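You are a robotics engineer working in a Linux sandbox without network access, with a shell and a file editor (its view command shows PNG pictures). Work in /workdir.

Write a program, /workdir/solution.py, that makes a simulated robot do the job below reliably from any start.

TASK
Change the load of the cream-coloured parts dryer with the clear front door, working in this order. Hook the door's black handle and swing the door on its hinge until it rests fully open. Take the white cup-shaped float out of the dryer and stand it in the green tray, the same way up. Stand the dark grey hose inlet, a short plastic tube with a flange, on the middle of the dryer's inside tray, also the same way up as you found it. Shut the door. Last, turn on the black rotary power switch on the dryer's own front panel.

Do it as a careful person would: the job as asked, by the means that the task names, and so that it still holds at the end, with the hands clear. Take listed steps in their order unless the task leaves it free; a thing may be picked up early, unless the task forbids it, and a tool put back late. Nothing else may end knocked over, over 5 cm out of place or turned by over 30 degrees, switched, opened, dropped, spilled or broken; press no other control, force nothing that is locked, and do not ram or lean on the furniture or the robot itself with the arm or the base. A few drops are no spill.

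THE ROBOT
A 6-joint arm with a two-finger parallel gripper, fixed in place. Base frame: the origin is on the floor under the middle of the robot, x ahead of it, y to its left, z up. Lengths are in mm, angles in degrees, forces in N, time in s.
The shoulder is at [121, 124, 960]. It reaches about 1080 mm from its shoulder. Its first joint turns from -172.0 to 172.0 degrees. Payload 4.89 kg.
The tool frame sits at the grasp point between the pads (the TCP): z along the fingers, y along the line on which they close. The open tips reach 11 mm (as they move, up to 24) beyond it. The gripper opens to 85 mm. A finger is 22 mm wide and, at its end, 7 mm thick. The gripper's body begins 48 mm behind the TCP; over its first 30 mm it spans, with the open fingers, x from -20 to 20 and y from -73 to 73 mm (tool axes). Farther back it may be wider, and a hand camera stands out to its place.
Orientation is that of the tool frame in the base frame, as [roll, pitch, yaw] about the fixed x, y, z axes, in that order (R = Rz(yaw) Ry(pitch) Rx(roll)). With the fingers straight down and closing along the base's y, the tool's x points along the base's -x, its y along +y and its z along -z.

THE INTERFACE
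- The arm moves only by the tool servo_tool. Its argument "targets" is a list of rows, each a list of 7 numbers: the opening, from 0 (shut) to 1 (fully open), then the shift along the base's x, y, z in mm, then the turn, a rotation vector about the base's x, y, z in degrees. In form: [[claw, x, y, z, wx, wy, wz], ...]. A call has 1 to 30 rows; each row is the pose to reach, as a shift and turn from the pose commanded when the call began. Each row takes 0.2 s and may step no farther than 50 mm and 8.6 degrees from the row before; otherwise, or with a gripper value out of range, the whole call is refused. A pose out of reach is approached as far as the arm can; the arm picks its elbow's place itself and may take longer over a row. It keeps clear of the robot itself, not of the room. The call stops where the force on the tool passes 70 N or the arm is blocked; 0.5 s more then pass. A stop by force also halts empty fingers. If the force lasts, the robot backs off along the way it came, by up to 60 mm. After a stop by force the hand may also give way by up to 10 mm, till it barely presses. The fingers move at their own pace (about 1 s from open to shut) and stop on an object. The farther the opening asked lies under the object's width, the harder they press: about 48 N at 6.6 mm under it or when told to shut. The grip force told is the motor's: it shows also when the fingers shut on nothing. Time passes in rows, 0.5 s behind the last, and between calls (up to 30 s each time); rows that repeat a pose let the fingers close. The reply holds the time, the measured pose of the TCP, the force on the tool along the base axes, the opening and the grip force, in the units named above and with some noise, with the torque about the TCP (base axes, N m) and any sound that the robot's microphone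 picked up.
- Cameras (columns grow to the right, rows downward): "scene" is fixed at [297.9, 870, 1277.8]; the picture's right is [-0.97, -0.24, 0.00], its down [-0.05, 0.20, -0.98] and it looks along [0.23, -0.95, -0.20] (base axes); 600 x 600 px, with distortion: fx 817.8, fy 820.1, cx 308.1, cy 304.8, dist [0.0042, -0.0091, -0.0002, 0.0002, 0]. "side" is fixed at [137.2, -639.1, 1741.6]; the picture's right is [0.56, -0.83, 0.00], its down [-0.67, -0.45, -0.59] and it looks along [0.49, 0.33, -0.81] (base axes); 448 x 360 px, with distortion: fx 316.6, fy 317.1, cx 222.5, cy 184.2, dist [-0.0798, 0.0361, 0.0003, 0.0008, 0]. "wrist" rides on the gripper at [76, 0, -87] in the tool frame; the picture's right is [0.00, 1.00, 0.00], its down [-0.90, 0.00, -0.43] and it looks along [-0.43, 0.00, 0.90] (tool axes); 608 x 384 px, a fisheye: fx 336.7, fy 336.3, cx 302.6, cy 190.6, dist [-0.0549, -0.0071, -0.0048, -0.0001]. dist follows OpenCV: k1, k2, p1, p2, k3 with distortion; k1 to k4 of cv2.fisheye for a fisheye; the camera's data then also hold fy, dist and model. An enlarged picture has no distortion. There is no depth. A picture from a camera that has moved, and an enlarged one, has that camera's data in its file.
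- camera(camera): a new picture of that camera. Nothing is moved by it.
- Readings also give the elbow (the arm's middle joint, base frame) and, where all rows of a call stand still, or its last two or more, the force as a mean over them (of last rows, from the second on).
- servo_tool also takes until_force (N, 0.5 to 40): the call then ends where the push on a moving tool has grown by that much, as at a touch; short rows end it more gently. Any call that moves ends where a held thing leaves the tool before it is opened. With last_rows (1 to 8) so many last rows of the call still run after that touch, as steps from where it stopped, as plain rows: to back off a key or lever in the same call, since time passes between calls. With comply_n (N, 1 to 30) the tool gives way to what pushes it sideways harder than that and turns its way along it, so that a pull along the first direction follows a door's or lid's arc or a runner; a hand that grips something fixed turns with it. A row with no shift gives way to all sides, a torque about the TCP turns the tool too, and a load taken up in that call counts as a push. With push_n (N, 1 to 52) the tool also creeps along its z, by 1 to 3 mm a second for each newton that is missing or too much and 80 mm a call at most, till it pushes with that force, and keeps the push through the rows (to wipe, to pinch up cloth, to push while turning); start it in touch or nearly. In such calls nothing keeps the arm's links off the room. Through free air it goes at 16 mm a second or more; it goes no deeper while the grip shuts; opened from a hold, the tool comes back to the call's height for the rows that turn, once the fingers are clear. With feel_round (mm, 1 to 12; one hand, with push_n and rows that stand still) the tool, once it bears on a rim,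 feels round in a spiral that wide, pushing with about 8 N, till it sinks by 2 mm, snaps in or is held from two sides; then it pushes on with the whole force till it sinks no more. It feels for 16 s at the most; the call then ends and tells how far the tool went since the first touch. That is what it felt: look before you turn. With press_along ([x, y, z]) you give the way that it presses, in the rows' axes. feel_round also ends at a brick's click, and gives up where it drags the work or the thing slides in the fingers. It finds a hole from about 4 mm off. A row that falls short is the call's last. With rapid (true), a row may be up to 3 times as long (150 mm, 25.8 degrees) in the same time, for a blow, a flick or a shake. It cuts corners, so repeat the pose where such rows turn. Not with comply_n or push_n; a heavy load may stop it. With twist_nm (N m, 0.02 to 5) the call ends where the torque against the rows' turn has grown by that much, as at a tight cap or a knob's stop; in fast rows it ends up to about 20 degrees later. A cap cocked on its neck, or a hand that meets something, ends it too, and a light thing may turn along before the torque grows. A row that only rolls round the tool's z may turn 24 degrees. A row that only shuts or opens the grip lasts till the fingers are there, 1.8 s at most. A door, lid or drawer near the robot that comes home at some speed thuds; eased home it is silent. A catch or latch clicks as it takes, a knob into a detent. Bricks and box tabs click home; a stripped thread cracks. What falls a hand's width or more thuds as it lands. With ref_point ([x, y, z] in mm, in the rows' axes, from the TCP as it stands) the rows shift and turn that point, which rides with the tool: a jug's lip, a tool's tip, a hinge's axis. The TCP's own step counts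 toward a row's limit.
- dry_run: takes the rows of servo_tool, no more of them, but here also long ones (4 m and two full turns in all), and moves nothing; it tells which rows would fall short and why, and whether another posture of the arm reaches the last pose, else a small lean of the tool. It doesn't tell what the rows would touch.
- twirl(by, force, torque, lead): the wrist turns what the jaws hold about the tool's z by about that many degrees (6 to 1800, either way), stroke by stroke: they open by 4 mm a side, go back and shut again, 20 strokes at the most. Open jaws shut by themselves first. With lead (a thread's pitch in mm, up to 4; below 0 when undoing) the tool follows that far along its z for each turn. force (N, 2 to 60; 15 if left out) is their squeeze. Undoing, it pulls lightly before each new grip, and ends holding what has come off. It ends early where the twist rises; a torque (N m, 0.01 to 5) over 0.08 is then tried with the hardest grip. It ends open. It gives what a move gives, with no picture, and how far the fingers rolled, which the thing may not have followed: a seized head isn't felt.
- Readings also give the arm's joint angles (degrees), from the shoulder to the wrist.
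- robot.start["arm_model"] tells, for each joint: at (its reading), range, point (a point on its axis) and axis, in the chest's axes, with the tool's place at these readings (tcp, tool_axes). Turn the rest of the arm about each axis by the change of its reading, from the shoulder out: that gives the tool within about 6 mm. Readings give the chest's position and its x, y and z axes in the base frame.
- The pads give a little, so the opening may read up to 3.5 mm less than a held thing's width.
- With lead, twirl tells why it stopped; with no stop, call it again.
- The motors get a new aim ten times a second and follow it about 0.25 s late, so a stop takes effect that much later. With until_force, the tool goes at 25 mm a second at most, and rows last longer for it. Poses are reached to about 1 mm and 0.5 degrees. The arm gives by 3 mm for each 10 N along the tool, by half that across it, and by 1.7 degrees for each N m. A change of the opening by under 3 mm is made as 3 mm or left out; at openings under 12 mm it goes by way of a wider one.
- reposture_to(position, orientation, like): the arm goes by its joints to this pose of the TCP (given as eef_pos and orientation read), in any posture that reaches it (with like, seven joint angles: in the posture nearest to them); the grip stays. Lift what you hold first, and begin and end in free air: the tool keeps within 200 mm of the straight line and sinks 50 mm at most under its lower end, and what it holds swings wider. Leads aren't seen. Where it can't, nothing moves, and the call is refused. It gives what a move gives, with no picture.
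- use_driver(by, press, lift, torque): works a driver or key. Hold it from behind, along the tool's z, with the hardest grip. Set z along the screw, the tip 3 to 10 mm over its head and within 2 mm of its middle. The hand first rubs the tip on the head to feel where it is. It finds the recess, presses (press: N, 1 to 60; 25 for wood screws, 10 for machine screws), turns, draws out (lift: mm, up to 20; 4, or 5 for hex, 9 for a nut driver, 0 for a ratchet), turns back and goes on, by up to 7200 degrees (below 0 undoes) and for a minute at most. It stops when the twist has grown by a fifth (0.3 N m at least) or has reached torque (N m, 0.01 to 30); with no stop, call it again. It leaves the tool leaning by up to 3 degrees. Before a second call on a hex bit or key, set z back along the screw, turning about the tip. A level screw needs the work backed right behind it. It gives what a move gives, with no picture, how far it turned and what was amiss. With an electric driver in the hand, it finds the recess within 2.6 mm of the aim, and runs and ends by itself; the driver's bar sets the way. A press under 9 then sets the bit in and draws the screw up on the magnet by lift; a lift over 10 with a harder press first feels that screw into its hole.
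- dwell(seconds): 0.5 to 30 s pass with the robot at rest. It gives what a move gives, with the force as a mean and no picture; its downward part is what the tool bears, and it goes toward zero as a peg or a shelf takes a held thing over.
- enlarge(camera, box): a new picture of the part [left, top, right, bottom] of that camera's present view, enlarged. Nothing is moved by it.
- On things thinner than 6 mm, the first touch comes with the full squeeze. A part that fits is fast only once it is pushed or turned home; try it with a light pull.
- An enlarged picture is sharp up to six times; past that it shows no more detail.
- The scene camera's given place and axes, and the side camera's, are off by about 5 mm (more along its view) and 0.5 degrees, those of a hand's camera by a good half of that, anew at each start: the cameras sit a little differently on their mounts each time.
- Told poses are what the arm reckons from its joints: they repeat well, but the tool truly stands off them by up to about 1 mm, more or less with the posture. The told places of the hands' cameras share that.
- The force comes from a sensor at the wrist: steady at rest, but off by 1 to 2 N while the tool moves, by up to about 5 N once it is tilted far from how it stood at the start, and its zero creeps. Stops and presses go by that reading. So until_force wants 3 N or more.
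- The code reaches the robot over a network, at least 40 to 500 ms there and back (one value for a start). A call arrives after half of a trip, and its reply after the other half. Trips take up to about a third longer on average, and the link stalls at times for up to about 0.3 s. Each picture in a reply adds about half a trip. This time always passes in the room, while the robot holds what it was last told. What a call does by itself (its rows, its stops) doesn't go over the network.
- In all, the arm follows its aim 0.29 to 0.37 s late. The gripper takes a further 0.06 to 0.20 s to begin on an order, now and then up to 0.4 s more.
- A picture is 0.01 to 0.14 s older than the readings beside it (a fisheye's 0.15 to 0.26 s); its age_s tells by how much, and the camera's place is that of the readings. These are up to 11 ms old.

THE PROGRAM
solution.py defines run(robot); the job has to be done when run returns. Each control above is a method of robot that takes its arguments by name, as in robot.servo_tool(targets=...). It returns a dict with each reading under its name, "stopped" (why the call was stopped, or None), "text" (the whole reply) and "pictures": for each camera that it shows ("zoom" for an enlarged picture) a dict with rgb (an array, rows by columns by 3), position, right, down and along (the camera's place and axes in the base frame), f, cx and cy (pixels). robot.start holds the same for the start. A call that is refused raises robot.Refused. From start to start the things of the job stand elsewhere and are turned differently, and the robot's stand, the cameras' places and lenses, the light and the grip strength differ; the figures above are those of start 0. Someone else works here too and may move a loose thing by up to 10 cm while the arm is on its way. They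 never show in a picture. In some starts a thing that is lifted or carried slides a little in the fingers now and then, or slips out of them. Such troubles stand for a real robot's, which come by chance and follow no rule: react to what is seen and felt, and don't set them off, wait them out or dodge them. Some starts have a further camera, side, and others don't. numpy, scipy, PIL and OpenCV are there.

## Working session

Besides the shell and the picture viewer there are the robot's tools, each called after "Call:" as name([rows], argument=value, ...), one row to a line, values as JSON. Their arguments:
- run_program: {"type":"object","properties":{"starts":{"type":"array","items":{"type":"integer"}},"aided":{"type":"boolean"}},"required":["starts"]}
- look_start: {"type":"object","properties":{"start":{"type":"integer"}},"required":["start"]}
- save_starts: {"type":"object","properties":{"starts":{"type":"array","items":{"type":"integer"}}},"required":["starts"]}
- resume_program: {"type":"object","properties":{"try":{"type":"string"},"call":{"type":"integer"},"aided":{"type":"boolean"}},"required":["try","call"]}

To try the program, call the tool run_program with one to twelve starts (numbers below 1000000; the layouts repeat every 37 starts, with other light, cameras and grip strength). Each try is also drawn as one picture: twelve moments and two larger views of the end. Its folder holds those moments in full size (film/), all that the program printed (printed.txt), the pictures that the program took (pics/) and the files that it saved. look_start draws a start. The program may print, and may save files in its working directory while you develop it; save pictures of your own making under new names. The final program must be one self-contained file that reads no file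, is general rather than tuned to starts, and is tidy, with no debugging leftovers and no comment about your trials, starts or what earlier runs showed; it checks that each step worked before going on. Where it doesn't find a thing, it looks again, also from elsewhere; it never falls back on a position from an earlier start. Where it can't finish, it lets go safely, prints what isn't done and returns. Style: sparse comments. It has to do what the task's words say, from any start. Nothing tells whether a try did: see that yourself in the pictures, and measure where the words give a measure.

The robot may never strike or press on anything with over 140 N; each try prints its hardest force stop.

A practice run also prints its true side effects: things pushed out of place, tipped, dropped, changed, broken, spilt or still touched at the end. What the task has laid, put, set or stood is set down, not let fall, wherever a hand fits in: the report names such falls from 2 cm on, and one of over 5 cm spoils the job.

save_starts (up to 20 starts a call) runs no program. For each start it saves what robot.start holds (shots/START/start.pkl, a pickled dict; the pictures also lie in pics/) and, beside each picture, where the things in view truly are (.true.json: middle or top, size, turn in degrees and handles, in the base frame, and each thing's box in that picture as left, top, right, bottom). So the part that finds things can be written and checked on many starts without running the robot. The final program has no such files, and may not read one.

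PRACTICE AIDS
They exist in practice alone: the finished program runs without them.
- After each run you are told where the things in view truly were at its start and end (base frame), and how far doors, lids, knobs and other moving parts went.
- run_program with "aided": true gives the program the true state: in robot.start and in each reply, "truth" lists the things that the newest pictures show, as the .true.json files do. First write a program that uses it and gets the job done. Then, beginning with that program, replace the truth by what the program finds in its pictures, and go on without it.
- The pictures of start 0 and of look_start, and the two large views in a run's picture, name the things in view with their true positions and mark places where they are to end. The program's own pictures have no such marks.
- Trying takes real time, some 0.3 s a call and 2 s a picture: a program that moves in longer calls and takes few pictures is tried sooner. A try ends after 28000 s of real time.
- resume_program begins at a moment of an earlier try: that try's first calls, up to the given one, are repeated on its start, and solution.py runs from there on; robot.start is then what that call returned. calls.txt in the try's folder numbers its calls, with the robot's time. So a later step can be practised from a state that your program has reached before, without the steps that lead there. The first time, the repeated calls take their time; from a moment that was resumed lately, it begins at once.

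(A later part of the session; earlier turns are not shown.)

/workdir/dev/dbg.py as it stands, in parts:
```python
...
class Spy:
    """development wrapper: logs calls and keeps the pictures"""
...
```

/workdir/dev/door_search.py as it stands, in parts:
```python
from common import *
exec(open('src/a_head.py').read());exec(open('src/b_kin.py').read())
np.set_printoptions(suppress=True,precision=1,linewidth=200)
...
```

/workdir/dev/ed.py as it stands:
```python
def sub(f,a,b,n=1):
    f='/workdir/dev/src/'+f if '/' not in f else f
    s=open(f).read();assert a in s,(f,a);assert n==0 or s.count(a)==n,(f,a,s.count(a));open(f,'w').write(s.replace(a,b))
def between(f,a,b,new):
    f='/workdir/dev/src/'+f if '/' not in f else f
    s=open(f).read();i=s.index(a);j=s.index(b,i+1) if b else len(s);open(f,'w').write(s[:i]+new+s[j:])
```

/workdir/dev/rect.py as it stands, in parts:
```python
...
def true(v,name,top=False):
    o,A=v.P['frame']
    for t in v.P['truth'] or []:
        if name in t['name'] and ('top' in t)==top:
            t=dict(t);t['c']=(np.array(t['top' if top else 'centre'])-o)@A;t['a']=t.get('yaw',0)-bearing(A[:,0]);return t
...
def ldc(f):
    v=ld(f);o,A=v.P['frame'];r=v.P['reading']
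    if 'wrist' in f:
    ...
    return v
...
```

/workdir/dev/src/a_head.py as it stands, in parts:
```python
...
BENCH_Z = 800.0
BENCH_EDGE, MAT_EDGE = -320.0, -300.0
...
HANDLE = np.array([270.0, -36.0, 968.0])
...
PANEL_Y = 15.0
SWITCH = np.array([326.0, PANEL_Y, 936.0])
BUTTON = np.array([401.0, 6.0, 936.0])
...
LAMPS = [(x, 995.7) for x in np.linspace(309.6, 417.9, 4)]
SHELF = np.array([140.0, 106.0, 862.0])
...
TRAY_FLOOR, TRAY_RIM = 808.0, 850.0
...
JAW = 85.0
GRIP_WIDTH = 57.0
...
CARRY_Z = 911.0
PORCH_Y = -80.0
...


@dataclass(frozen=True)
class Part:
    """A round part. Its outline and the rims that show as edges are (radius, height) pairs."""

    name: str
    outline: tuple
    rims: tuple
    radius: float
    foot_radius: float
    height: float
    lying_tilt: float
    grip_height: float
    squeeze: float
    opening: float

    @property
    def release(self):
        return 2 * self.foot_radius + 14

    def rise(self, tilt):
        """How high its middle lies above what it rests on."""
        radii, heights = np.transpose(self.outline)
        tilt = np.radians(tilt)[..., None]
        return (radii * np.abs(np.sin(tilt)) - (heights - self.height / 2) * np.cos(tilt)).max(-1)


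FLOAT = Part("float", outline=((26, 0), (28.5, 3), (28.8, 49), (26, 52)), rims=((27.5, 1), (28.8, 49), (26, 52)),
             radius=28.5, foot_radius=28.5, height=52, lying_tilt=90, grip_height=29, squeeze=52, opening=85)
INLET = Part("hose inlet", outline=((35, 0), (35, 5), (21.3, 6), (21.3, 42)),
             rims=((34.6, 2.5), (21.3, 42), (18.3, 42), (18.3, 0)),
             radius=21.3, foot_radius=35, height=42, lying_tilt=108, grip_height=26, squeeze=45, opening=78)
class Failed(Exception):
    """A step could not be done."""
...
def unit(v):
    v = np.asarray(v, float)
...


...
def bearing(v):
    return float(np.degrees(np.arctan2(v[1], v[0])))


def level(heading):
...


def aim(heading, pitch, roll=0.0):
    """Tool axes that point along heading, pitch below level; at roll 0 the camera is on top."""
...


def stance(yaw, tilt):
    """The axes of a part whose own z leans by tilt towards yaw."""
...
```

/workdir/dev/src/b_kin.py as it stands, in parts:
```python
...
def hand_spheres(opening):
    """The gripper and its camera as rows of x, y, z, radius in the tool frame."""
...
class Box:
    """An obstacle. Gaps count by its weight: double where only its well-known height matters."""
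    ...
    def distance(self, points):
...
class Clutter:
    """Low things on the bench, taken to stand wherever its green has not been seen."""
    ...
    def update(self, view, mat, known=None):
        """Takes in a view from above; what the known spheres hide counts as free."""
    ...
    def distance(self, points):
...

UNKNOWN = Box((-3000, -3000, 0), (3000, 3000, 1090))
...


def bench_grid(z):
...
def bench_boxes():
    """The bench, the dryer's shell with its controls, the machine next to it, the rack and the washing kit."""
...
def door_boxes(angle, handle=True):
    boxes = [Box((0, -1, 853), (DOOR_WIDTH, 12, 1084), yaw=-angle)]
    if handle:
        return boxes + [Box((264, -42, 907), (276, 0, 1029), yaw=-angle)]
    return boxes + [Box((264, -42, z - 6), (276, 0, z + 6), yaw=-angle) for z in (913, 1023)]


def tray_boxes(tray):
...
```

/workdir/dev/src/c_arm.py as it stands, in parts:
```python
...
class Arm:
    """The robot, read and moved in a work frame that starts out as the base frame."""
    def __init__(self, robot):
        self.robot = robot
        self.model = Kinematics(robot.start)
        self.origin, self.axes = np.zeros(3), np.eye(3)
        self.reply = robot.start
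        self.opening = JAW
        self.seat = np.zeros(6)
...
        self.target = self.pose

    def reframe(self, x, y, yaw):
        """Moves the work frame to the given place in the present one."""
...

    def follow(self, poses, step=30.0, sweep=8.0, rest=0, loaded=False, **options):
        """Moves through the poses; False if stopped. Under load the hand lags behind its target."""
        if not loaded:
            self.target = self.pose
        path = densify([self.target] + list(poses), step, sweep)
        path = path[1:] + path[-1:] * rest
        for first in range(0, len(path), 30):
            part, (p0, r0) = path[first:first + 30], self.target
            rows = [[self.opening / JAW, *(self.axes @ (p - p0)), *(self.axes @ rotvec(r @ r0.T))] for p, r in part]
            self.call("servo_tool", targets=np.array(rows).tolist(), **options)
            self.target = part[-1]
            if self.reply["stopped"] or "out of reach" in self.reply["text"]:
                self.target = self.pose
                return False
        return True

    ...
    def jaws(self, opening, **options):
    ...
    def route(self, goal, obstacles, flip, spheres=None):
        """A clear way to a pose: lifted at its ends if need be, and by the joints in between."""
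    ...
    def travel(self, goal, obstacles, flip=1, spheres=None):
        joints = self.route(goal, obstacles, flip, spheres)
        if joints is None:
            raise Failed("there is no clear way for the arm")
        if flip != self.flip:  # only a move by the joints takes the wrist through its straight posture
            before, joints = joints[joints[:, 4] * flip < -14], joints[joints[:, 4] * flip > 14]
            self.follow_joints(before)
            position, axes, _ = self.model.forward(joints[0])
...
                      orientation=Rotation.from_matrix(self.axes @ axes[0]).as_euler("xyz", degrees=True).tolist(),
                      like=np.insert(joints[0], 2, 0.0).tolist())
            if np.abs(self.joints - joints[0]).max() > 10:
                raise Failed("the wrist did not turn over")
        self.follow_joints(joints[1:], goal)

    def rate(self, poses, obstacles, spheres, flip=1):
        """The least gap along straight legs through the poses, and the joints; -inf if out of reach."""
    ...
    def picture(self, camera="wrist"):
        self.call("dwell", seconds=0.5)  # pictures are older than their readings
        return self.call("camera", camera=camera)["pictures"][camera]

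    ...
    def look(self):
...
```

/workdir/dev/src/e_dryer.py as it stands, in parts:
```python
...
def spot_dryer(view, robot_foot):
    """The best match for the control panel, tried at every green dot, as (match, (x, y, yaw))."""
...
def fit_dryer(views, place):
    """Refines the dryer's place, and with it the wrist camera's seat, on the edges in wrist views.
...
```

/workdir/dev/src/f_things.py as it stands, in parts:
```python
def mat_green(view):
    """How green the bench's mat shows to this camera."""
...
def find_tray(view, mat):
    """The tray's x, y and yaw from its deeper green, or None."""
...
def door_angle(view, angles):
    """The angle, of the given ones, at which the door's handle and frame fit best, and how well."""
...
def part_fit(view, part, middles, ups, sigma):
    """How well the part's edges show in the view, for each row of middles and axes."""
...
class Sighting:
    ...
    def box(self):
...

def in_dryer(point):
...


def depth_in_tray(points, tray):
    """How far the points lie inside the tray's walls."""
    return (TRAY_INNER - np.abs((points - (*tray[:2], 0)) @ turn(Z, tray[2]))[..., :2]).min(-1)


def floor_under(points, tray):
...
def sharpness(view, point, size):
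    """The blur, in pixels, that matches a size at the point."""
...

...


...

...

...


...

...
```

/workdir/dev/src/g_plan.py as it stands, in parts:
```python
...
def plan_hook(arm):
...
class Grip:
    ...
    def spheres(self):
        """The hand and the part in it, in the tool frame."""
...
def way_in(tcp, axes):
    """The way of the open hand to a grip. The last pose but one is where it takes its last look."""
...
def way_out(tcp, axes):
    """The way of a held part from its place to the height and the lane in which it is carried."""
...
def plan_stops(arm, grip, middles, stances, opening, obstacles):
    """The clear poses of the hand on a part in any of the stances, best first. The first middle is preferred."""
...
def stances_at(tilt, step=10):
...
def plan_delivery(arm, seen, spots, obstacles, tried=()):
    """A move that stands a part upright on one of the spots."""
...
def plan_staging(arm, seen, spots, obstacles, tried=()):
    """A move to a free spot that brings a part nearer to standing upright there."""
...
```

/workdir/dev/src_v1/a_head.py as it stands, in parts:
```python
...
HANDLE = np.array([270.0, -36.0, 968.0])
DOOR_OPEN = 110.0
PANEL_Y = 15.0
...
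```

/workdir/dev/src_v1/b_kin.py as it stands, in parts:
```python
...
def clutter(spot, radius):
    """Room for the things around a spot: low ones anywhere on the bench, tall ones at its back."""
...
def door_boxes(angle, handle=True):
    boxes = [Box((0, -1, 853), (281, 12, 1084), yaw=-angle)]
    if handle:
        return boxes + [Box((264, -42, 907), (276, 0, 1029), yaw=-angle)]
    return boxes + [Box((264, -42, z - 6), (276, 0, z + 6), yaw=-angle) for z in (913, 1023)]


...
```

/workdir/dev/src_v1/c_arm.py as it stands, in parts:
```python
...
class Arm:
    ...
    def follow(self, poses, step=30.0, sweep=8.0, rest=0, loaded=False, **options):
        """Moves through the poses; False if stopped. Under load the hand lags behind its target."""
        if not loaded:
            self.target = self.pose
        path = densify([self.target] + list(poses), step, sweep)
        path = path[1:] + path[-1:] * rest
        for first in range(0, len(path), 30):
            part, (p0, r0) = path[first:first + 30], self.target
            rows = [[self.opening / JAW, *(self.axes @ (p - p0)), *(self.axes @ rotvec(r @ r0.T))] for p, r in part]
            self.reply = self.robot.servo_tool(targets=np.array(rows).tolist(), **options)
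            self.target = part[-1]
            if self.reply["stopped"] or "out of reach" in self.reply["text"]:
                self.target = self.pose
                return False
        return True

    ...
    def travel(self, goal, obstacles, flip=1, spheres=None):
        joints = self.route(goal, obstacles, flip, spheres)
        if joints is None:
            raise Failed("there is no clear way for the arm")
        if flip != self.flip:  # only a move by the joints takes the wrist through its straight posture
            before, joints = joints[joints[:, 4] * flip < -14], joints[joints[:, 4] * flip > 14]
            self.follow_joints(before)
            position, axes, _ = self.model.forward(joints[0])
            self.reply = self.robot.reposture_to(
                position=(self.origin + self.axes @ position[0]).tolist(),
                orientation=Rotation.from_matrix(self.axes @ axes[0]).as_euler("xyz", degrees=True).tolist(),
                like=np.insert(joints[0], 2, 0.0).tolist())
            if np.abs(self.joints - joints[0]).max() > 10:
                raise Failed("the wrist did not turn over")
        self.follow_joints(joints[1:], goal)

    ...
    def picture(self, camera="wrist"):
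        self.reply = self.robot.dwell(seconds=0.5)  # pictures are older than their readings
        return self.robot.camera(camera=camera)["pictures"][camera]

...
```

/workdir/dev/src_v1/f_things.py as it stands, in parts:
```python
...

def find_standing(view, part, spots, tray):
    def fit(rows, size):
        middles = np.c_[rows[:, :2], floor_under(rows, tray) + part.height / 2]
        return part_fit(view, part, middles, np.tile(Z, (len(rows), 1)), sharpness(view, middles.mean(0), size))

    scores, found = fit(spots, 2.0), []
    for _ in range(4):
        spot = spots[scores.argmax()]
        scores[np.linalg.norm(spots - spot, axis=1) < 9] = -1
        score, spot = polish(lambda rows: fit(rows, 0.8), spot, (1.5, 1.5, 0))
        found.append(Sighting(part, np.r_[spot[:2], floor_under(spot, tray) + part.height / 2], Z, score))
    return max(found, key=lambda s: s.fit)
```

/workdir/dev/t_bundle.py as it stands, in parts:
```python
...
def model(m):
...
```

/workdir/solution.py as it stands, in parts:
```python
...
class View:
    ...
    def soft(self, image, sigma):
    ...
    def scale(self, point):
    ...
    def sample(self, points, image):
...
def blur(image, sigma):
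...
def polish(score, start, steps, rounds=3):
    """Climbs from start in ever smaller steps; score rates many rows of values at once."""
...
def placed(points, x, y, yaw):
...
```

```bash
cd /workdir/dev; cat > t.py <<'E'
from ed import *
between('f_things.py','def find_standing',None,'''def likeness(view, part, middles, ups, size):
    """The fit of the part's edges, blurred to a size, less a penalty for green where its wall should be."""
    side = unit(np.cross(ups, view.position - middles))
    ring = np.stack([side, -side, np.cross(ups, side), -np.cross(ups, side)], 1)
    wall = [middles[:, None] + radius * ring + height * ups[:, None]
            for radius, height in ((part.foot_radius - 6, 3 - part.height / 2), (part.radius - 2, 0))]
    green = np.nan_to_num(view.sample(np.concatenate(wall, 1), view.green))
    edges = part_fit(view, part, middles, ups, sharpness(view, middles.mean(0), size))
    return edges - 0.5 * np.clip((green - 0.1) / 0.1, 0, 1).mean(1)


def find_resting(view, part, spots, tilts, tray):
    """The likeliest poses in which the part rests on one of the spots at one of the tilts, best first."""
    def poses(rows, tilt):
        ups = Rotation.from_euler("z", rows[:, 2:], degrees=True).apply(stance(0, tilt)[:, 2])
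        return np.c_[rows[:, :2], floor_under(rows, tray) + part.rise(tilt)], ups

    def fit(rows, tilt, size):
        return np.concatenate([likeness(view, part, *poses(rows[i:i + 2000], tilt), size)
                               for i in range(0, len(rows), 2000)])

    plain = blur(np.float32(blur(view.green, 1.5) < 0.14), 12 * view.scale(spots.mean(0)))
    spots, found = spots[view.sample(poses(spots, 0)[0], plain + view.veil) > 0.25], []
    for tilt in tilts if len(spots) else ():
        yaws, stride = (range(0, 360, 15), 3) if tilt % 180 else ([0], 1)
        rows = np.array([(x, y, yaw) for x, y, _ in spots[::stride] for yaw in yaws])
        scores = fit(rows, tilt, 2.5)
        for _ in range(8 if tilt % 180 else 4):
            row = rows[scores.argmax()]
            scores[np.linalg.norm((rows - row) * (1, 1, 0.3), axis=1) < 10] = -1
            for size in (2.0, 0.8):
                score, row = polish(lambda rows: fit(rows, tilt, size), row, (size, size, 3 * size * (len(yaws) > 1)), 2)
            found.append(Sighting(part, *np.ravel(poses(row[None], tilt)).reshape(2, 3), score))
    return sorted(found, key=lambda seen: -seen.fit)


def refine(views, seen):
    """The pose near a sighting that best fits all the views, whatever the part rests on."""
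    def poses(rows):
        return rows[:, :3] @ sight.T + seen.middle, unit(np.c_[rows[:, 3:], np.ones(len(rows))] @ seen.stance.T)

    sight, row = views[0].axes, np.zeros(5)
    for size in (4.0, 2.0, 0.8):
        score, row = polish(lambda rows: np.mean([likeness(view, seen.part, *poses(rows), size) for view in views], 0),
                            row, size * np.array([1, 1, 2, 0.04, 0.04]), 2)
    return Sighting(seen.part, *np.ravel(poses(row[None])).reshape(2, 3), score)


def spots_around(point, radius):
    """Spots at which a part may lie: those in the dryer or those on the bench, as the point is."""
    spots = bench_grid(point[2]).reshape(-1, 3)
    x, y, _ = spots.T
    if in_dryer(point):
        possible = (x > 35) & (x < 245) & (y > 5) & (y < 225)
    else:
        possible = (y > BENCH_EDGE - 10) & ((y < 0) | (x > 465))
    return spots[possible & (np.linalg.norm(spots - point, axis=1) < radius)]


def lamp_lit(view):
    """Whether the panel's first lamp outshines the panel around it."""
    lamp = np.array([LAMPS[0][0], PANEL_Y - 2, LAMPS[0][1]])
    middle, *around = view.sample(lamp + 15 * np.array([0 * X, X, -X]), view.soft(view.grey, 1.5))
    return middle > np.mean(around)


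''')
between('g_plan.py','def in_dryer','@dataclass(frozen=True)\nclass Grip','')
sub('f_things.py','def depth_in_tray','''def in_dryer(point):
    return 0 < point[0] < 280 and point[1] > 0 and point[2] > 855


def depth_in_tray''')
sub('e_dryer.py','likeness','match',0)
sub('c_arm.py','''        self.seat = np.zeros(6)
''','''        self.seat = np.zeros(6)
        self.clicked = False
''')
sub('c_arm.py','''    def follow(self''','''    @property
    def holding(self):
        return self.reply["grasp_force"] > 1.5 and self.width > 30

    def call(self, control, **arguments):
        reply = getattr(self.robot, control)(**arguments)
        self.clicked |= "click" in str(reply.get("heard", ""))
        if "eef_pos" in reply:
            self.reply = reply
        return reply

    def follow(self''')
sub('c_arm.py','self.reply = self.robot.servo_tool(targets','self.call("servo_tool", targets')
sub('c_arm.py','''self.reply = self.robot.reposture_to(
                position=(self.origin + self.axes @ position[0]).tolist(),
                orientation=Rotation.from_matrix(self.axes @ axes[0]).as_euler("xyz", degrees=True).tolist(),
                like=''','''self.call("reposture_to", position=(self.origin + self.axes @ position[0]).tolist(),
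                      orientation=Rotation.from_matrix(self.axes @ axes[0]).as_euler("xyz", degrees=True).tolist(),
                      like=''')
sub('c_arm.py','self.reply = self.robot.dwell(seconds=0.5)','self.call("dwell", seconds=0.5)')
sub('c_arm.py','self.robot.camera(camera=camera)','self.call("camera", camera=camera)')
E
python t.py
cat > src/h_job.py <<'E'
# ---------------------------------------------------------------- the job

class Missed(Exception):
    """The part is not, or no longer, where the hand has it."""


class Job:
    def __init__(self, robot):
        self.arm = Arm(robot)
        self.door = 0.0
        self.hook = self.tray = self.mat = None
        self.clutter = Clutter()
        self.parts = {}

    def obstacles(self, but=None):
        tray = tray_boxes(self.tray) if self.tray is not None else [UNSURVEYED]
        parts = [seen.box for seen in self.parts.values() if seen.part is not but]
        return bench_boxes() + door_boxes(self.door) + tray + parts + [self.clutter]

    def go_near(self, point, heading, pitch, roll=0, back=0, obstacles=None):
        """Goes to a viewpoint so far back from a point, turned aside as far as the arm needs."""
        arm, obstacles = self.arm, obstacles or self.obstacles()
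        for aside in (0, -10, 10, -20, 20, -35, 35, -50, 50, -70, 70):
            pose = point - back * level(heading + aside), aim(heading + aside, pitch, roll)
            gap, joints = arm.rate([pose], obstacles, hand_spheres(arm.opening))
            if gap > 12 and abs(joints[0, 5]) < 171 and arm.route(pose, obstacles, 1) is not None:
                arm.travel(pose, obstacles)
                return True
        return False

    # ------------------------------------------------------------ the dryer

    def locate_dryer(self):
        arm = self.arm
        pictures = list(arm.reply["pictures"].values())
        for swing in (None, 0, -40, -80, 40, 80):
            if swing is not None:
                if not self.go_near(arm.model.foot + 260 * Z, arm.model.facing + swing, 55, 180, -560, [UNKNOWN]):
                    continue
                pictures = [arm.picture(), arm.picture("scene")]
            match, place = max((spot_dryer(arm.view(p), arm.model.foot) for p in pictures), key=lambda s: s[0])
            if match > 0.62 and self.measure_dryer(place):
                return
        raise Failed("the dryer was not found")

    def measure_dryer(self, place):
        arm = self.arm
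        for _ in range(4):
            arm.reframe(*place)
            if not self.go_near((330, -330, 1150), 90, 60, 180, obstacles=[UNKNOWN]):
                return False
            pictures = [arm.picture()]
            match, place = spot_dryer(arm.view(pictures[0]), arm.model.foot)
            if match < 0.62:
                return False
            if np.linalg.norm(placed(BUTTON, *place) - BUTTON) < 60 and level(place[2])[0] > 0.98:
                break
        for viewpoint in (((390, -135, 1020), 105, 42, 180), ((345, -150, 1030), 95, 30, 90), None):
            place, arm.seat, met = fit_dryer([arm.view(p) for p in pictures], place)
            if min(met) < 0.5:
                return False
            arm.reframe(*place)
            place = (0, 0, 0)
            if viewpoint and self.go_near(*viewpoint):
                pictures.append(arm.picture())
        self.mat = mat_green(arm.view(pictures[0]))
        return len(pictures) > 1

    # ------------------------------------------------------------ the door

    def see_door(self):
        """Measures the door's angle, from above if the handle is not before the hand. True if it is."""
        angle, fit = door_angle(self.arm.look(), self.door + np.arange(-12, 12, 0.5))
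        near = fit > 0.55 and abs(angle - self.door) < 2
        for x, heading in ((200, 110), (50, 90), (300, 130)):
            if fit < 0.55 and self.go_near((x, -330, 1170), heading, 65, 180, obstacles=[UNKNOWN]):
                angle, fit = door_angle(self.arm.look(), np.arange(0, DOOR_OPEN + 1, 0.5))
        if fit < 0.55:
            raise Failed("the door's handle was not found")
        self.door = 0.0 if angle < 1.2 else DOOR_OPEN if angle > DOOR_OPEN - 1.5 else angle
        return near

    def hook_handle(self):
        arm = self.arm
        arm.jaws(28)
        for _ in range(5):
            arm.travel(self.hook.pose(self.door, 60), self.obstacles())
            if self.see_door():
                if arm.follow([self.hook.pose(self.door, 60), self.hook.pose(self.door)], step=5, until_force=8):
                    return arm.jaws(15)
                arm.move([self.hook.pose(self.door, 60)], step=8)
        raise Failed("the fingers did not get round the handle")

    def unhook(self, angle):
        self.door = angle
        self.arm.move([self.hook.pose(angle)], step=2, loaded=True)
        self.arm.jaws(28)
        self.arm.move([self.hook.pose(angle, 60)], step=8)
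        self.see_door()

    def open_door(self):
        arm = self.arm
        self.hook = plan_hook(arm)
        for _ in range(3):
            self.hook_handle()
            arm.move(self.hook.swing(self.door, max(self.door, 6)), step=2.5)
            arm.move(self.hook.swing(max(self.door, 6), DOOR_OPEN - 4))
            arm.follow(self.hook.swing(DOOR_OPEN - 4, DOOR_OPEN + 3), step=2.5, until_force=6)
            self.unhook(DOOR_OPEN)
            if self.door == DOOR_OPEN:
                return
        raise Failed("the door does not stay fully open")

    def shut_door(self):
        arm = self.arm
        for push in (28, 42, 56):
            self.hook_handle()
            arm.move(self.hook.swing(self.door, min(self.door, 4)), rest=2)
            arm.clicked, idle = False, arm.force
            for angle in np.arange(min(self.door, 2), -4, -0.6):
                arm.follow([self.hook.pose(angle)], step=2, rest=2, loaded=True)
                if arm.clicked or (idle - arm.force) @ Y > push:
                    break
            self.unhook(0.0)
            if self.door == 0 and arm.clicked:
                return
        if self.door:
            raise Failed("the door does not stay shut")

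    # ------------------------------------------------------------ finding the things

    def look_down(self, spot, height):
        """A view of the bench from above a spot, or None if the arm does not get there."""
        if not self.go_near((*spot[:2], height), 90, 65, back=95):
            return None
        view = self.arm.look()
        self.clutter.update(view, self.mat)
        return view

    def locate_tray(self):
        """Looks for the tray from above; gives the view that shows it."""
        for spot in ([] if self.tray is None else [self.tray]) + SURVEY:
            view = self.look_down(spot, 1080)
            tray = view and find_tray(view, self.mat)
            if tray is not None:
                self.tray = tray
                return view
        raise Failed("the green tray was not found")

    def locate_part(self, part, guess, fallen):
        """Looks where the part is thought to be, then all over. One that has fallen may lie any way up."""
        self.parts.pop(part, None)
        tilts = (0, part.lying_tilt, 180) if fallen else (0,)
        elsewhere = sorted([SHELF, *SURVEY], key=lambda spot: np.linalg.norm(spot - guess))
        for spot in [guess, *elsewhere]:
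            if in_dryer(spot):
                found = [Sighting(part, SHELF, Z)]
            else:
                view = self.look_down(spot, 1080)
                found = find_resting(view, part, spots_around(spot, 420), tilts, self.tray) if view else []
            for seen in found[:1]:
                seen = seen.fit > 0.35 and self.inspect(part, seen.middle, tilts)
                if seen:
                    self.parts[part] = seen
                    return seen
        if fallen:
            raise Failed(f"the {part.name} was not found")
        return self.locate_part(part, guess, True)

    def inspect(self, part, spot, tilts):
        """Measures the pose of a part near a spot from close by; None if it is not there."""
        if in_dryer(spot):
            view = self.go_near(SHELF + 73 * Z, 90, 30, back=160) and self.arm.look()
        else:
            view = self.look_down(spot, 960)
        found = find_resting(view, part, spots_around(spot, 150), tilts, self.tray) if view else []
        if not found or found[0].fit < 0.56:
            return None
        if not in_dryer(spot):
            self.clutter.update(view, self.mat, found[0].spheres)
        return found[0]

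    def glance(self, seen):
        """The part near a pose as it shows from where the hand is, or None."""
        view, part = self.arm.look(), seen.part
        found = find_resting(view, part, spots_around(seen.middle, 40), [round(seen.tilt)], self.tray)
        return found[0] if found and found[0].fit > 0.45 else None

    def homes(self, part):
        """The spots on which the part is to stand, best first."""
        if part is INLET:
            return SHELF[None]
        shifts = sorted(itertools.product((0, -14, 14, -30, 30), (0, -16, 16), [TRAY_FLOOR]), key=np.linalg.norm)
        spots = placed(np.array(shifts), *self.tray)
        swept = np.hypot(spots[:, 0], spots[:, 1])
        return spots[swept >= min(swept.max(), DOOR_WIDTH + part.radius + 12)]

    def at_home(self, seen):
        if seen.part is INLET:
            return seen.tilt < 8 and np.linalg.norm((seen.middle - SHELF)[:2]) < 10
        return seen.tilt < 8 and depth_in_tray(seen.middle, self.tray) > seen.part.radius - 6

    def free_spots(self, part):
        """Spots on the bench with room all round, roomiest first."""
        cells, beside = self.clutter.cells, tray_boxes(self.tray) + [s.box for s in self.parts.values() if s.part is not part]
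        x, y = cells[..., 0], cells[..., 1]
        room = np.min([self.clutter.room, y - MAT_EDGE - 30, -y, x - 100, 800 - x]
                      + [box.distance(cells + 4 * Z) for box in beside], 0)
        spots = []
        while len(spots) < 4 and room.max() > part.foot_radius + 10:
            spots.append(cells.reshape(-1, 3)[room.argmax()])
            room[np.linalg.norm(cells - spots[-1], axis=-1) < 80] = 0
        return np.array(spots)

    # ------------------------------------------------------------ moving the parts

    def plan(self, seen, tried):
        part, obstacles = seen.part, self.obstacles(but=seen.part)
        move = plan_delivery(self.arm, seen, self.homes(part), obstacles, tried) if seen.upright else None
        spots = self.free_spots(part)
        if len(spots) and (move is None or move.worth < 6):
            staging = plan_staging(self.arm, seen, spots, obstacles, tried)
            if move is None or staging and staging.worth > move.worth + 4:
                move = staging
        if move is None:
            raise Failed(f"the hand cannot get at the {part.name}")
        return move

    def withdraw(self, opening):
        self.arm.jaws(opening)
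        self.arm.move(way_in(*self.arm.pose)[-2:-1], step=10)

    def take(self, seen, move, tried):
        arm, part = self.arm, seen.part
        way = way_in(*move.source.pose)
        arm.opening = part.opening
        arm.travel(way[0], self.obstacles())
        arm.move(way[1:-1], step=15)
        now = self.glance(seen)
        if now is None or np.linalg.norm(now.middle - seen.middle) > 7 or now.up @ seen.up < 0.97:
            raise Missed()
        way = way_in(*move.grip.pose(now.middle, move.source.axes))
        if not arm.follow(way[-2:], step=5, until_force=6):
            tried.append(way[-1][1])
            arm.move(way[-2:-1], step=10)
            raise Missed()
        arm.jaws(move.grip.squeeze)
        self.carry([])

    def carry(self, poses, **options):
        """Moves with a part in the hand; True if it touched something on the way."""
        arrived = self.arm.follow(poses, **options)
        if not self.arm.holding:
            spot = self.arm.pose[0]
            self.withdraw(JAW)
            raise Missed(spot)
        if not arrived and "until_force" not in options:
            raise Failed("the arm was stopped while it carried a part")
        return not arrived

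    def bring(self, move):
        """Carries the held part to above its place, following the tray if that has been moved."""
        arm, part, goal, way = self.arm, move.grip.part, move.goal, move.way
        self.carry(way_out(*arm.pose)[1:], step=12)
        for _ in range(4):
            self.carry(way, step=22, sweep=5)
            if depth_in_tray(goal.middle, self.tray) < 0:
                return goal
            before, tray = self.tray, find_tray(arm.look(), self.mat)
            if tray is not None and np.abs(placed(80 * X, *tray) - placed(80 * X, *before)).max() < 8:
                return goal
            self.locate_tray()
            obstacles = self.obstacles(but=part)
            middles = self.homes(part) + part.height / 2 * Z
            goals = plan_stops(arm, move.grip, middles, stances_at(0), part.release, obstacles)
            if not goals:
                break
            goal, way = goals[0], []
            arm.travel(way_out(*goal.pose)[-1], obstacles, spheres=move.grip.spheres())
        raise Failed("the hand cannot get at the tray")

    def set_down(self, part, goal):
        """Lowers the part until it bears. It may hang lower than it was taken."""
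        arm, (tcp, axes) = self.arm, goal.pose
        sag = np.clip(1.5 * (GRIP_WIDTH - 3 - arm.width), 0, 12)
        self.carry([(p + sag * Z, r) for p, r in way_out(tcp, axes)[:0:-1]], step=15)
        if not self.carry([(tcp + 14 * Z, axes)], step=5, until_force=5):
            self.carry([(tcp - 6 * Z, axes)], step=1.5, until_force=4)
        self.withdraw(part.release)

    def deliver(self, part, guess, fallen=False):
        """Stands the part in its place, taking it up again wherever it ends up otherwise."""
        tried = []
        for _ in range(12):
            seen = self.locate_part(part, guess, fallen)
            move = self.plan(seen, tried)
            try:
                self.take(seen, move, tried)
                goal = self.bring(move)
                self.set_down(part, goal)
            except Missed as miss:
                guess, fallen = (miss.args[0], True) if miss.args else (seen.middle, fallen)
                continue
            seen = self.glance(Sighting(part, goal.middle, goal.axes[:, 2]))
            if seen and self.at_home(seen):
                self.parts[part] = seen
                return
            guess, fallen, tried = goal.middle, True, []
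        raise Failed(f"the {part.name} could not be stood in its place")

    def unload(self):
        self.arm.jaws(JAW)
        self.locate_tray()
        self.deliver(FLOAT, SHELF)

    def load(self):
        self.deliver(INLET, SURVEY[1])

    # ------------------------------------------------------------ the switch

    def switch_on(self):
        arm, tcp = self.arm, SWITCH - 36 * Y
        arm.jaws(24)
        for _ in range(3):
            arm.travel((tcp - 70 * Y, aim(90, 0)), self.obstacles(), flip=-1)
            if arm.follow([(tcp, aim(90, 0))], step=5, until_force=6):
                arm.jaws(0)
                arm.follow([(tcp, aim(90, 0, 90))], sweep=4, rest=3, loaded=True)
                arm.jaws(24)
            arm.move([(tcp - 90 * Y, arm.pose[1])], step=10)
            if lamp_lit(arm.look()):
                return arm.move([(tcp - 150 * Y + 60 * Z, arm.pose[1])])
        raise Failed("the power lamp stays dark")

    def let_go(self):
        """Sets down what the hand holds, opens it and draws it back."""
        arm = self.arm
        tcp, axes = arm.pose
        if arm.holding:
            arm.follow([(np.r_[tcp[:2], BENCH_Z], axes)], step=4, until_force=4)
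        arm.jaws(arm.width + 20)
        arm.follow([(arm.pose[0] - 70 * axes[:, 2], axes)], step=5, until_force=10)


def run(robot):
    job = Job(robot)
    steps = [("opening the door", job.open_door), ("standing the float in the green tray", job.unload),
             ("standing the hose inlet in the dryer", job.load), ("shutting the door", job.shut_door),
             ("turning on the power", job.switch_on)]
    try:
        job.locate_dryer()
        while steps:
            steps[0][1]()
            steps.pop(0)
    except (Failed, robot.Refused) as error:
        job.let_go()
        print(f"Stopped: {error}. Not done: {', '.join(name for name, _ in steps)}.")
E
cat > t.py <<'E'
from ed import *
sub('a_head.py','DOOR_OPEN = 110.0','DOOR_OPEN, DOOR_WIDTH = 110.0, 281.0')
sub('a_head.py','PORCH_Y = -80.0\n','PORCH_Y = -80.0\nSURVEY = [np.array([x, y, BENCH_Z]) for x, y in ((480, -165), (700, -165), (220, -165), (900, -165), (700, 80), (0, -165))]\n')
sub('b_kin.py','UNKNOWN = Box((-3000, -3000, 0), (3000, 3000, 1090))\n','UNKNOWN = Box((-3000, -3000, 0), (3000, 3000, 1090))\nUNSURVEYED = Box((-900, BENCH_EDGE - 40, 600), (1600, 600, TRAY_RIM))\n')
sub('b_kin.py','(281, 12, 1084)','(DOOR_WIDTH, 12, 1084)')
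E
python t.py
cat > wrap.py <<'E'
_run=run;_Job=Job
def _log(name):
    f=getattr(_Job,name)
    def g(s,*a,**k):
        import time;t=time.process_time()
        try: r=f(s,*a,**k)
        except Exception as e: print('>>',name,'raised',repr(e));raise
        x=r
        if isinstance(r,Sighting):
            x=f'{r.part.name} {r.middle} tilt {r.tilt:.0f} yaw {bearing(r.up):.0f} fit {r.fit:.2f}'
            T=s.arm.robot.truth.get('unwelded float' if r.part is FLOAT else 'hose inlet')
            if T: x+=f'  TRUE {(np.array(T["centre"])-s.arm.origin)@s.arm.axes} tilt {T["tilt"]}'
        if isinstance(r,Move): x=f'worth {r.worth:.0f} grip {r.grip.slope},{r.grip.roll},{r.grip.spin} from h{bearing(r.source.pose[1][:,2]):.0f} w{r.source.worth:.0f} to {r.goal.middle} up {r.goal.axes[:,2]} h{bearing(r.goal.pose[1][:,2]):.0f} w{r.goal.worth:.0f} way {len(r.way)}'
        if name=='see_door': x=s.door
        if name=='locate_tray': x=s.tray
        if name=='locate_dryer': x=(s.arm.origin,bearing(s.arm.axes[:,0]),s.arm.seat,s.mat)
        print('>>',name,x,f'({time.process_time()-t:.1f}s)');return r
    setattr(_Job,name,g)
for _n in('inspect','glance','plan','see_door','locate_tray','locate_dryer','take','bring'): _log(_n)
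def _logf(name,fmt):
    f=globals()[name]
    def g(*a,**k):
        r=f(*a,**k);print('  .',name,fmt(r));return r
    globals()[name]=g
_logf('door_angle',lambda r:'%.1f %.2f'%r);_logf('find_tray',str);_logf('lamp_lit',str)
_logf('find_resting',lambda r:' | '.join(f'{s.middle[:2].round()} t{s.tilt:.0f} {s.fit:.2f}' for s in r[:3]))
class Job(_Job):
    def __init__(s,robot): _Job.__init__(s,robot);robot.arm=s.arm
def run(robot):
    try: _run(Spy(robot))
    finally: print(" "*2500)
E
cat > mk.sh <<'E'
#!/bin/sh
cd /workdir/dev; cat src/*.py dbg.py wrap.py "$@" > ../solution.py; python -m py_compile ../solution.py
E
chmod +x mk.sh; ./mk.sh; cat > t_part.py <<'E'
from rect import *
import time
for part,name in ((FLOAT,'float'),(INLET,'inlet')):
  for R in sorted(glob.glob('/workdir/runs/008*'))[:7]:
    out=[]
    for f in sorted(glob.glob(R+'/p*wrist.pkl'))[2:]:
        v=ldc(f);t=true(v,name);tr=true(v,'good tray')
        if tr: tray=np.r_[tr['c'][:2],tr['a']]
        if not t or t['tilt']>3 or abs(t['foot_top_z'][0]-floor_under(t['c'],tray))>2 or np.isnan(v.sample(t['c'],v.veil)): continue
        G=spots_around(t['c'],400);d=np.linalg.norm((G-t['c'])[:,:2],axis=1)
        t0=time.time();s=find_resting(v,part,G,[0],tray);dt=time.time()-t0;s2=find_resting(v,part,G[(d>25)],[0],tray)
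        out.append('%s:%.0f,%.0f %.2f/%.2f'%(f[-12:-10],*(s[0].middle-t['c'])[:2],s[0].fit,s2[0].fit if s2 else 0) if s else f[-12:-10]+':-')
    print(R[-7:],' | '.join(out))
print(dt)
E
python t_part.py
```

```text
start10 18:-2,1 0.85/0.26 | 22:-1,0 0.82/0.35 | 24:-1,0 0.87/0.27 | 34:-1,1 0.81/0.38 | 36:1,0 0.85/0.43
start11 18:2,-1 0.86/0.34 | 22:2,0 0.87/0.38 | 24:2,1 0.75/0.25 | 34:2,0 0.93/0.48 | 36:2,-1 0.94/0.52 | 38:1,1 0.85/0.59 | 40:-4,2 0.53/0.46 | 43:0,2 0.83/0.47
start12 18:-3,3 0.76/0.27 | 22:-3,2 0.58/0.36 | 26:-5,3 0.54/0.24 | 28:-3,5 0.46/0.44 | 38:-2,1 0.76/0.42 | 41:-1,1 0.86/0.55
start13 18:2,2 0.85/0.33 | 22:1,1 0.85/0.36 | 24:1,-0 0.63/0.33 | 34:-0,3 0.85/0.31 | 36:1,4 0.93/0.46 | 38:-0,3 0.80/0.60 | 40:2,3 0.73/0.34 | 43:0,3 0.75/0.22
_start3 18:1,-0 0.84/0.28 | 21:3,-5 0.62/0.33 | 24:1,-1 0.67/0.44 | 26:2,-1 0.66/0.34 | 36:2,1 0.95/0.39 | 39:3,2 0.89/0.50 | 53:2,2 0.93/0.44
start32 17:-2,5 0.74/0.74 | 20:-3,3 0.65/0.39 | 22:-0,3 0.68/0.24 | 32:-2,3 0.65/0.41 | 34:-4,3 0.76/0.57 | 36:191,-53 0.59/0.59 | 41:-7,2 0.54/0.38 | 46:-4,4 0.82/0.62
_start4 18:0,-2 0.82/0.31 | 21:1,1 0.72/0.35 | 23:0,-0 0.75/0.34 | 33:0,1 0.96/0.41 | 36:-1,-1 0.91/0.56 | 38:3,0 0.78/0.55 | 43:0,1 0.73/0.26
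start10 15:0,3 0.80/0.35 | 36:-0,2 0.79/0.39
start11 15:4,1 0.75/0.63 | 29:4,-1 0.74/0.39 | 34:3,-1 0.67/0.39 | 36:4,1 0.75/0.53 | 38:1,2 0.88/0.33 | 40:1,1 0.88/0.29 | 52:2,1 0.82/0.33
start12 15:8,-1 0.85/0.28 | 33:9,-3 0.83/0.43 | 38:10,-2 0.86/0.86 | 41:7,0 0.86/0.51 | 44:-0,1 0.75/0.27 | 46:-4,1 0.69/0.38 | 59:-2,1 0.70/0.30
start13 15:-1,2 0.84/0.43 | 29:-2,1 0.89/0.48 | 34:-2,1 0.87/0.39 | 36:1,2 0.84/0.45 | 38:-1,2 0.88/0.34 | 40:-2,2 0.90/0.27 | 52:0,1 0.85/0.34
_start3 15:1,0 0.83/0.34 | 31:-2,-1 0.87/0.51 | 36:-2,-1 0.87/0.49 | 39:1,0 0.83/0.40 | 42:1,-0 0.83/0.30 | 44:1,-1 0.79/0.31 | 47:1,0 0.74/0.31 | 53:1,0 0.81/0.39
start32 15:-4,4 0.77/0.29 | 27:1,2 0.86/0.39 | 32:-3,2 0.85/0.30 | 34:-9,4 0.76/0.50 | 36:-1,1 0.82/0.37 | 38:1,0 0.77/0.21
_start4 15:-3,-3 0.82/0.46 | 28:-4,-1 0.82/0.49 | 33:-4,-1 0.83/0.51 | 36:-3,-3 0.83/0.54 | 38:1,-1 0.88/0.33 | 40:0,1 0.89/0.21 | 52:1,-2 0.86/0.38
0.30628204345703125
```

Call:
run_program(starts=[0,4,18,9], aided=true)

```text
start 0: the program ran to its end; ended at 589 s after 219 calls; force stops 0; side effects: none; picture: runs/017_start0/film.png
truly, at the start (base frame, mm): parts dryer door middle [789.0, -371.0, 968.0], turned to 0.0 degrees (shut 0.0, open 110.0); unwelded float middle [861.0, -450.0, 888.0], turned -58.0 degrees; washing bench good tray top [508.0, -426.0, 808.0], turned 51.0 degrees; hose inlet middle [407.0, -569.0, 821.0], turned 17.0 degrees; parts dryer power switch middle [658.0, -496.0, 936.0], turned to 0.0 degrees (shut 0.0, open 90.0); wet washed fan shell middle [681.0, -153.0, 809.0], turned -133.0 degrees; wet washed fan shell middle [607.0, -227.0, 809.0], turned -133.0 degrees; washing bench good tray middle [508.0, -426.0, 825.0], turned 51.0 degrees
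truly, at the end (base frame, mm): parts dryer door middle [820.0, -136.0, 968.0], turned to 110.0 degrees (shut 0.0, open 110.0); unwelded float middle [508.0, -426.0, 834.0], turned -93.0 degrees; washing bench good tray top [508.0, -426.0, 808.0], turned 51.0 degrees; hose inlet middle [866.0, -437.0, 883.0], turned -41.0 degrees; parts dryer tray top [863.0, -438.0, 862.0], turned -135.0 degrees; parts dryer power switch middle [658.0, -496.0, 936.0], turned to 0.0 degrees (shut 0.0, open 90.0); parts dryer start button middle [608.0, -553.0, 936.0], slid to -0.0 (shut 0.0, open 4.0); wet washed fan shell middle [607.0, -227.0, 809.0], turned -133.0 degrees; washing bench good tray middle [508.0, -426.0, 825.0], turned 51.0 degrees; wet washed fan shell middle [681.0, -153.0, 809.0], turned -133.0 degrees; parts dryer fan middle [979.0, -555.0, 970.0], turned to 0.0 degrees (shut 0.0, open 360.0); ultrasonic bath start button middle [975.0, -185.0, 864.0], slid to -0.0 (shut 0.0, open 4.0); ultrasonic bath power switch middle [1025.0, -128.0, 864.0], turned to -0.0 degrees (shut 0.0, open 90.0)
truly, parts that move: parts dryer door turns from 0 (shut) to 110 (open) degrees: 0 at the start, 0 to 110 on the way, 110 at the end; parts dryer power switch turns from 0 (shut) to 90 (open) degrees: 0 at the start, 0 to 0 on the way, 0 at the end; parts dryer start button slides from 0 (shut) to 4 (open) mm: -0 at the start, -0 to -0 on the way, -0 at the end; parts dryer fan turns from 0 (shut) to 360 (open) degrees: 0 at the start, 0 to 0 on the way, 0 at the end; ultrasonic bath start button slides from 0 (shut) to 4 (open) mm: -0 at the start, -0 to -0 on the way, -0 at the end; ultrasonic bath power switch turns from 0 (shut) to 90 (open) degrees: -0 at the start, -0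 to -0 on the way, -0 at the end; washing bench left drawer slides from 0 (shut) to 360 (open) mm: 0 at the start, 0 to 0 on the way, 0 at the end; washing bench right drawer slides from 0 (shut) to 360 (open) mm: 0 at the start, 0 to 0 on the way, 0 at the end

start 4: the program ran to its end; ended at 179 s after 74 calls; force stops 0; side effects: none; picture: runs/017_start4/film.png
truly, at the start (base frame, mm): parts dryer door middle [770.0, 295.0, 968.0], turned to 0.0 degrees (shut 0.0, open 110.0); unwelded float middle [873.0, 278.0, 888.0], turned 179.0 degrees; washing bench good tray top [593.0, -122.0, 808.0], turned -92.0 degrees; hose inlet middle [643.0, -322.0, 821.0], turned 27.0 degrees; parts dryer tray top [870.0, 300.0, 862.0], turned -90.0 degrees; parts dryer power switch middle [766.0, 114.0, 936.0], turned to 0.0 degrees (shut 0.0, open 90.0); washing bench good tray middle [593.0, -122.0, 825.0], turned -92.0 degrees; dirty mould backing plate middle [580.0, -454.0, 813.0], turned -90.0 degrees; sponge middle [780.0, -300.0, 816.0]
truly, at the end (base frame, mm): parts dryer door middle [626.0, 484.0, 968.0], turned to 110.0 degrees (shut 0.0, open 110.0); unwelded float middle [608.0, -121.0, 834.0], turned 135.0 degrees; washing bench good tray top [593.0, -122.0, 808.0], turned -92.0 degrees; hose inlet middle [873.0, 299.0, 883.0], turned 45.0 degrees; parts dryer tray top [870.0, 300.0, 862.0], turned -90.0 degrees; parts dryer power switch middle [766.0, 114.0, 936.0], turned to 0.0 degrees (shut 0.0, open 90.0); parts dryer start button middle [771.0, 39.0, 936.0], slid to -0.0 (shut 0.0, open 4.0); wet washed fan shell middle [540.0, 159.0, 809.0], turned -88.0 degrees; parts dryer fan middle [1035.0, 300.0, 970.0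], turned to 0.0 degrees (shut 0.0, open 360.0); ultrasonic bath start button middle [771.0, 559.0, 864.0], slid to -0.0 (shut 0.0, open 4.0); wet washed fan shell middle [540.0, 54.0, 809.0], turned -88.0 degrees; ultrasonic bath power switch middle [766.0, 634.0, 864.0], turned to -0.0 degrees (shut 0.0, open 90.0); washing bench good tray middle [593.0, -122.0, 825.0], turned -92.0 degrees
truly, parts that move: parts dryer door turns from 0 (shut) to 110 (open) degrees: 0 at the start, 0 to 110 on the way, 110 at the end; parts dryer power switch turns from 0 (shut) to 90 (open) degrees: 0 at the start, 0 to 0 on the way, 0 at the end; parts dryer start button slides from 0 (shut) to 4 (open) mm: -0 at the start, -0 to -0 on the way, -0 at the end; parts dryer fan turns from 0 (shut) to 360 (open) degrees: 0 at the start, 0 to 0 on the way, 0 at the end; ultrasonic bath start button slides from 0 (shut) to 4 (open) mm: -0 at the start, -0 to -0 on the way, -0 at the end; ultrasonic bath power switch turns from 0 (shut) to 90 (open) degrees: -0 at the start, -0 to -0 on the way, -0 at the end; washing bench left drawer slides from 0 (shut) to 360 (open) mm: 0 at the start, 0 to 0 on the way, 0 at the end; washing bench right drawer slides from 0 (shut) to 360 (open) mm: 0 at the start, 0 to 0 on the way, 0 at the end

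start 18: the program ran to its end; ended at 188 s after 81 calls; force stops 0; side effects: none; picture: runs/017_start18/film.png
truly, at the start (base frame, mm): parts dryer door middle [753.0, -335.0, 968.0], turned to 0.0 degrees (shut 0.0, open 110.0); unwelded float middle [836.0, -436.0, 888.0], turned 89.0 degrees; washing bench good tray top [446.0, -342.0, 808.0], turned 50.0 degrees; hose inlet middle [390.0, -532.0, 821.0], turned 42.0 degrees; parts dryer tray top [827.0, -403.0, 862.0], turned -135.0 degrees; parts dryer power switch middle [622.0, -461.0, 936.0], turned to 0.0 degrees (shut 0.0, open 90.0); dirty mould backing plate middle [242.0, -578.0, 813.0], turned -135.0 degrees; clean mould backing plate middle [100.0, -720.0, 813.0], turned -135.0 degrees; parts dryer start button middle [572.0, -517.0, 936.0], slid to -0.0 (shut 0.0, open 4.0)
truly, at the end (base frame, mm): parts dryer door middle [785.0, -101.0, 968.0], turned to 110.0 degrees (shut 0.0, open 110.0); unwelded float middle [448.0, -343.0, 834.0], turned 65.0 degrees; washing bench good tray top [446.0, -342.0, 808.0], turned 50.0 degrees; hose inlet middle [831.0, -404.0, 883.0], turned 21.0 degrees; parts dryer tray top [827.0, -403.0, 862.0], turned -135.0 degrees; parts dryer power switch middle [622.0, -461.0, 936.0], turned to 0.0 degrees (shut 0.0, open 90.0); parts dryer start button middle [572.0, -517.0, 936.0], slid to -0.0 (shut 0.0, open 4.0); wet washed fan shell middle [573.0, -191.0, 809.0], turned -133.0 degrees; wet washed fan shell middle [647.0, -117.0, 809.0], turned -133.0 degrees; parts dryer fan middle [944.0, -520.0, 970.0], turned to 0.0 degrees (shut 0.0, open 360.0); washing bench good tray middle [446.0, -342.0, 825.0], turned 50.0 degrees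; ultrasonic bath start button middle [940.0, -150.0, 864.0], slid to -0.0 (shut 0.0, open 4.0); ultrasonic bath power switch middle [990.0, -93.0, 864.0], turned to -0.0 degrees (shut 0.0, open 90.0)
truly, parts that move: parts dryer door turns from 0 (shut) to 110 (open) degrees: 0 at the start, 0 to 110 on the way, 110 at the end; parts dryer power switch turns from 0 (shut) to 90 (open) degrees: 0 at the start, 0 to 0 on the way, 0 at the end; parts dryer start button slides from 0 (shut) to 4 (open) mm: -0 at the start, -0 to -0 on the way, -0 at the end; parts dryer fan turns from 0 (shut) to 360 (open) degrees: 0 at the start, 0 to 0 on the way, 0 at the end; ultrasonic bath start button slides from 0 (shut) to 4 (open) mm: -0 at the start, -0 to -0 on the way, -0 at the end; ultrasonic bath power switch turns from 0 (shut) to 90 (open) degrees: -0 at the start, -0 to -0 on the way, -0 at the end; washing bench left drawer slides from 0 (shut) to 360 (open) mm: 0 at the start, 0 to 0 on the way, 0 at the end; washing bench right drawer slides from 0 (shut) to 360 (open) mm: 0 at the start, 0 to 0 on the way, 0 at the end

start 9: the program ran to its end; ended at 166 s after 62 calls; force stops 0; side effects: open float tipped; picture: runs/017_start9/film.png
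truly, at the start (base frame, mm): parts dryer door middle [612.0, -406.0, 968.0], turned to 0.0 degrees (shut 0.0, open 110.0); unwelded float middle [680.0, -496.0, 888.0], turned 60.0 degrees; washing bench good tray top [119.0, -580.0, 808.0], turned 134.0 degrees; hose inlet middle [55.0, -774.0, 821.0], turned 47.0 degrees; parts dryer tray top [686.0, -474.0, 862.0], turned -135.0 degrees; parts dryer power switch middle [481.0, -531.0, 936.0], turned to 0.0 degrees (shut 0.0, open 90.0); washing bench good tray middle [119.0, -580.0, 825.0], turned 134.0 degrees; wet washed fan shell middle [240.0, -453.0, 809.0], turned -133.0 degrees
truly, at the end (base frame, mm): parts dryer door middle [644.0, -171.0, 967.0], turned to 110.0 degrees (shut 0.0, open 110.0); unwelded float middle [88.0, -533.0, 834.0], turned -35.0 degrees; washing bench good tray top [118.0, -581.0, 808.0], turned 134.0 degrees; hose inlet middle [55.0, -774.0, 821.0], turned 47.0 degrees; parts dryer power switch middle [481.0, -531.0, 936.0], turned to 0.0 degrees (shut 0.0, open 90.0); wet washed fan shell middle [240.0, -453.0, 809.0], turned -133.0 degrees; washing bench good tray middle [118.0, -581.0, 825.0], turned 134.0 degrees; parts dryer start button middle [431.0, -588.0, 936.0], slid to -0.0 (shut 0.0, open 4.0); wet washed fan shell middle [314.0, -379.0, 809.0], turned -133.0 degrees; sponge middle [198.0, -834.0, 816.0]
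truly, parts that move: parts dryer door turns from 0 (shut) to 110 (open) degrees: 0 at the start, 0 to 110 on the way, 110 at the end; parts dryer power switch turns from 0 (shut) to 90 (open) degrees: 0 at the start, 0 to 0 on the way, 0 at the end; parts dryer start button slides from 0 (shut) to 4 (open) mm: -0 at the start, -0 to -0 on the way, -0 at the end; ultrasonic bath start button slides from 0 (shut) to 4 (open) mm: -0 at the start, -0 to -0 on the way, -0 at the end; ultrasonic bath power switch turns from 0 (shut) to 90 (open) degrees: -0 at the start, -0 to -0 on the way, -0 at the end; washing bench left drawer slides from 0 (shut) to 360 (open) mm: 0 at the start, 0 to 0 on the way, 0 at the end; parts dryer fan turns from 0 (shut) to 360 (open) degrees: 0 at the start, 0 to 0 on the way, 0 at the end; washing bench right drawer slides from 0 (shut) to 360 (open) mm: 0 at the start, 0 to 0 on the way, 0 at the end
```

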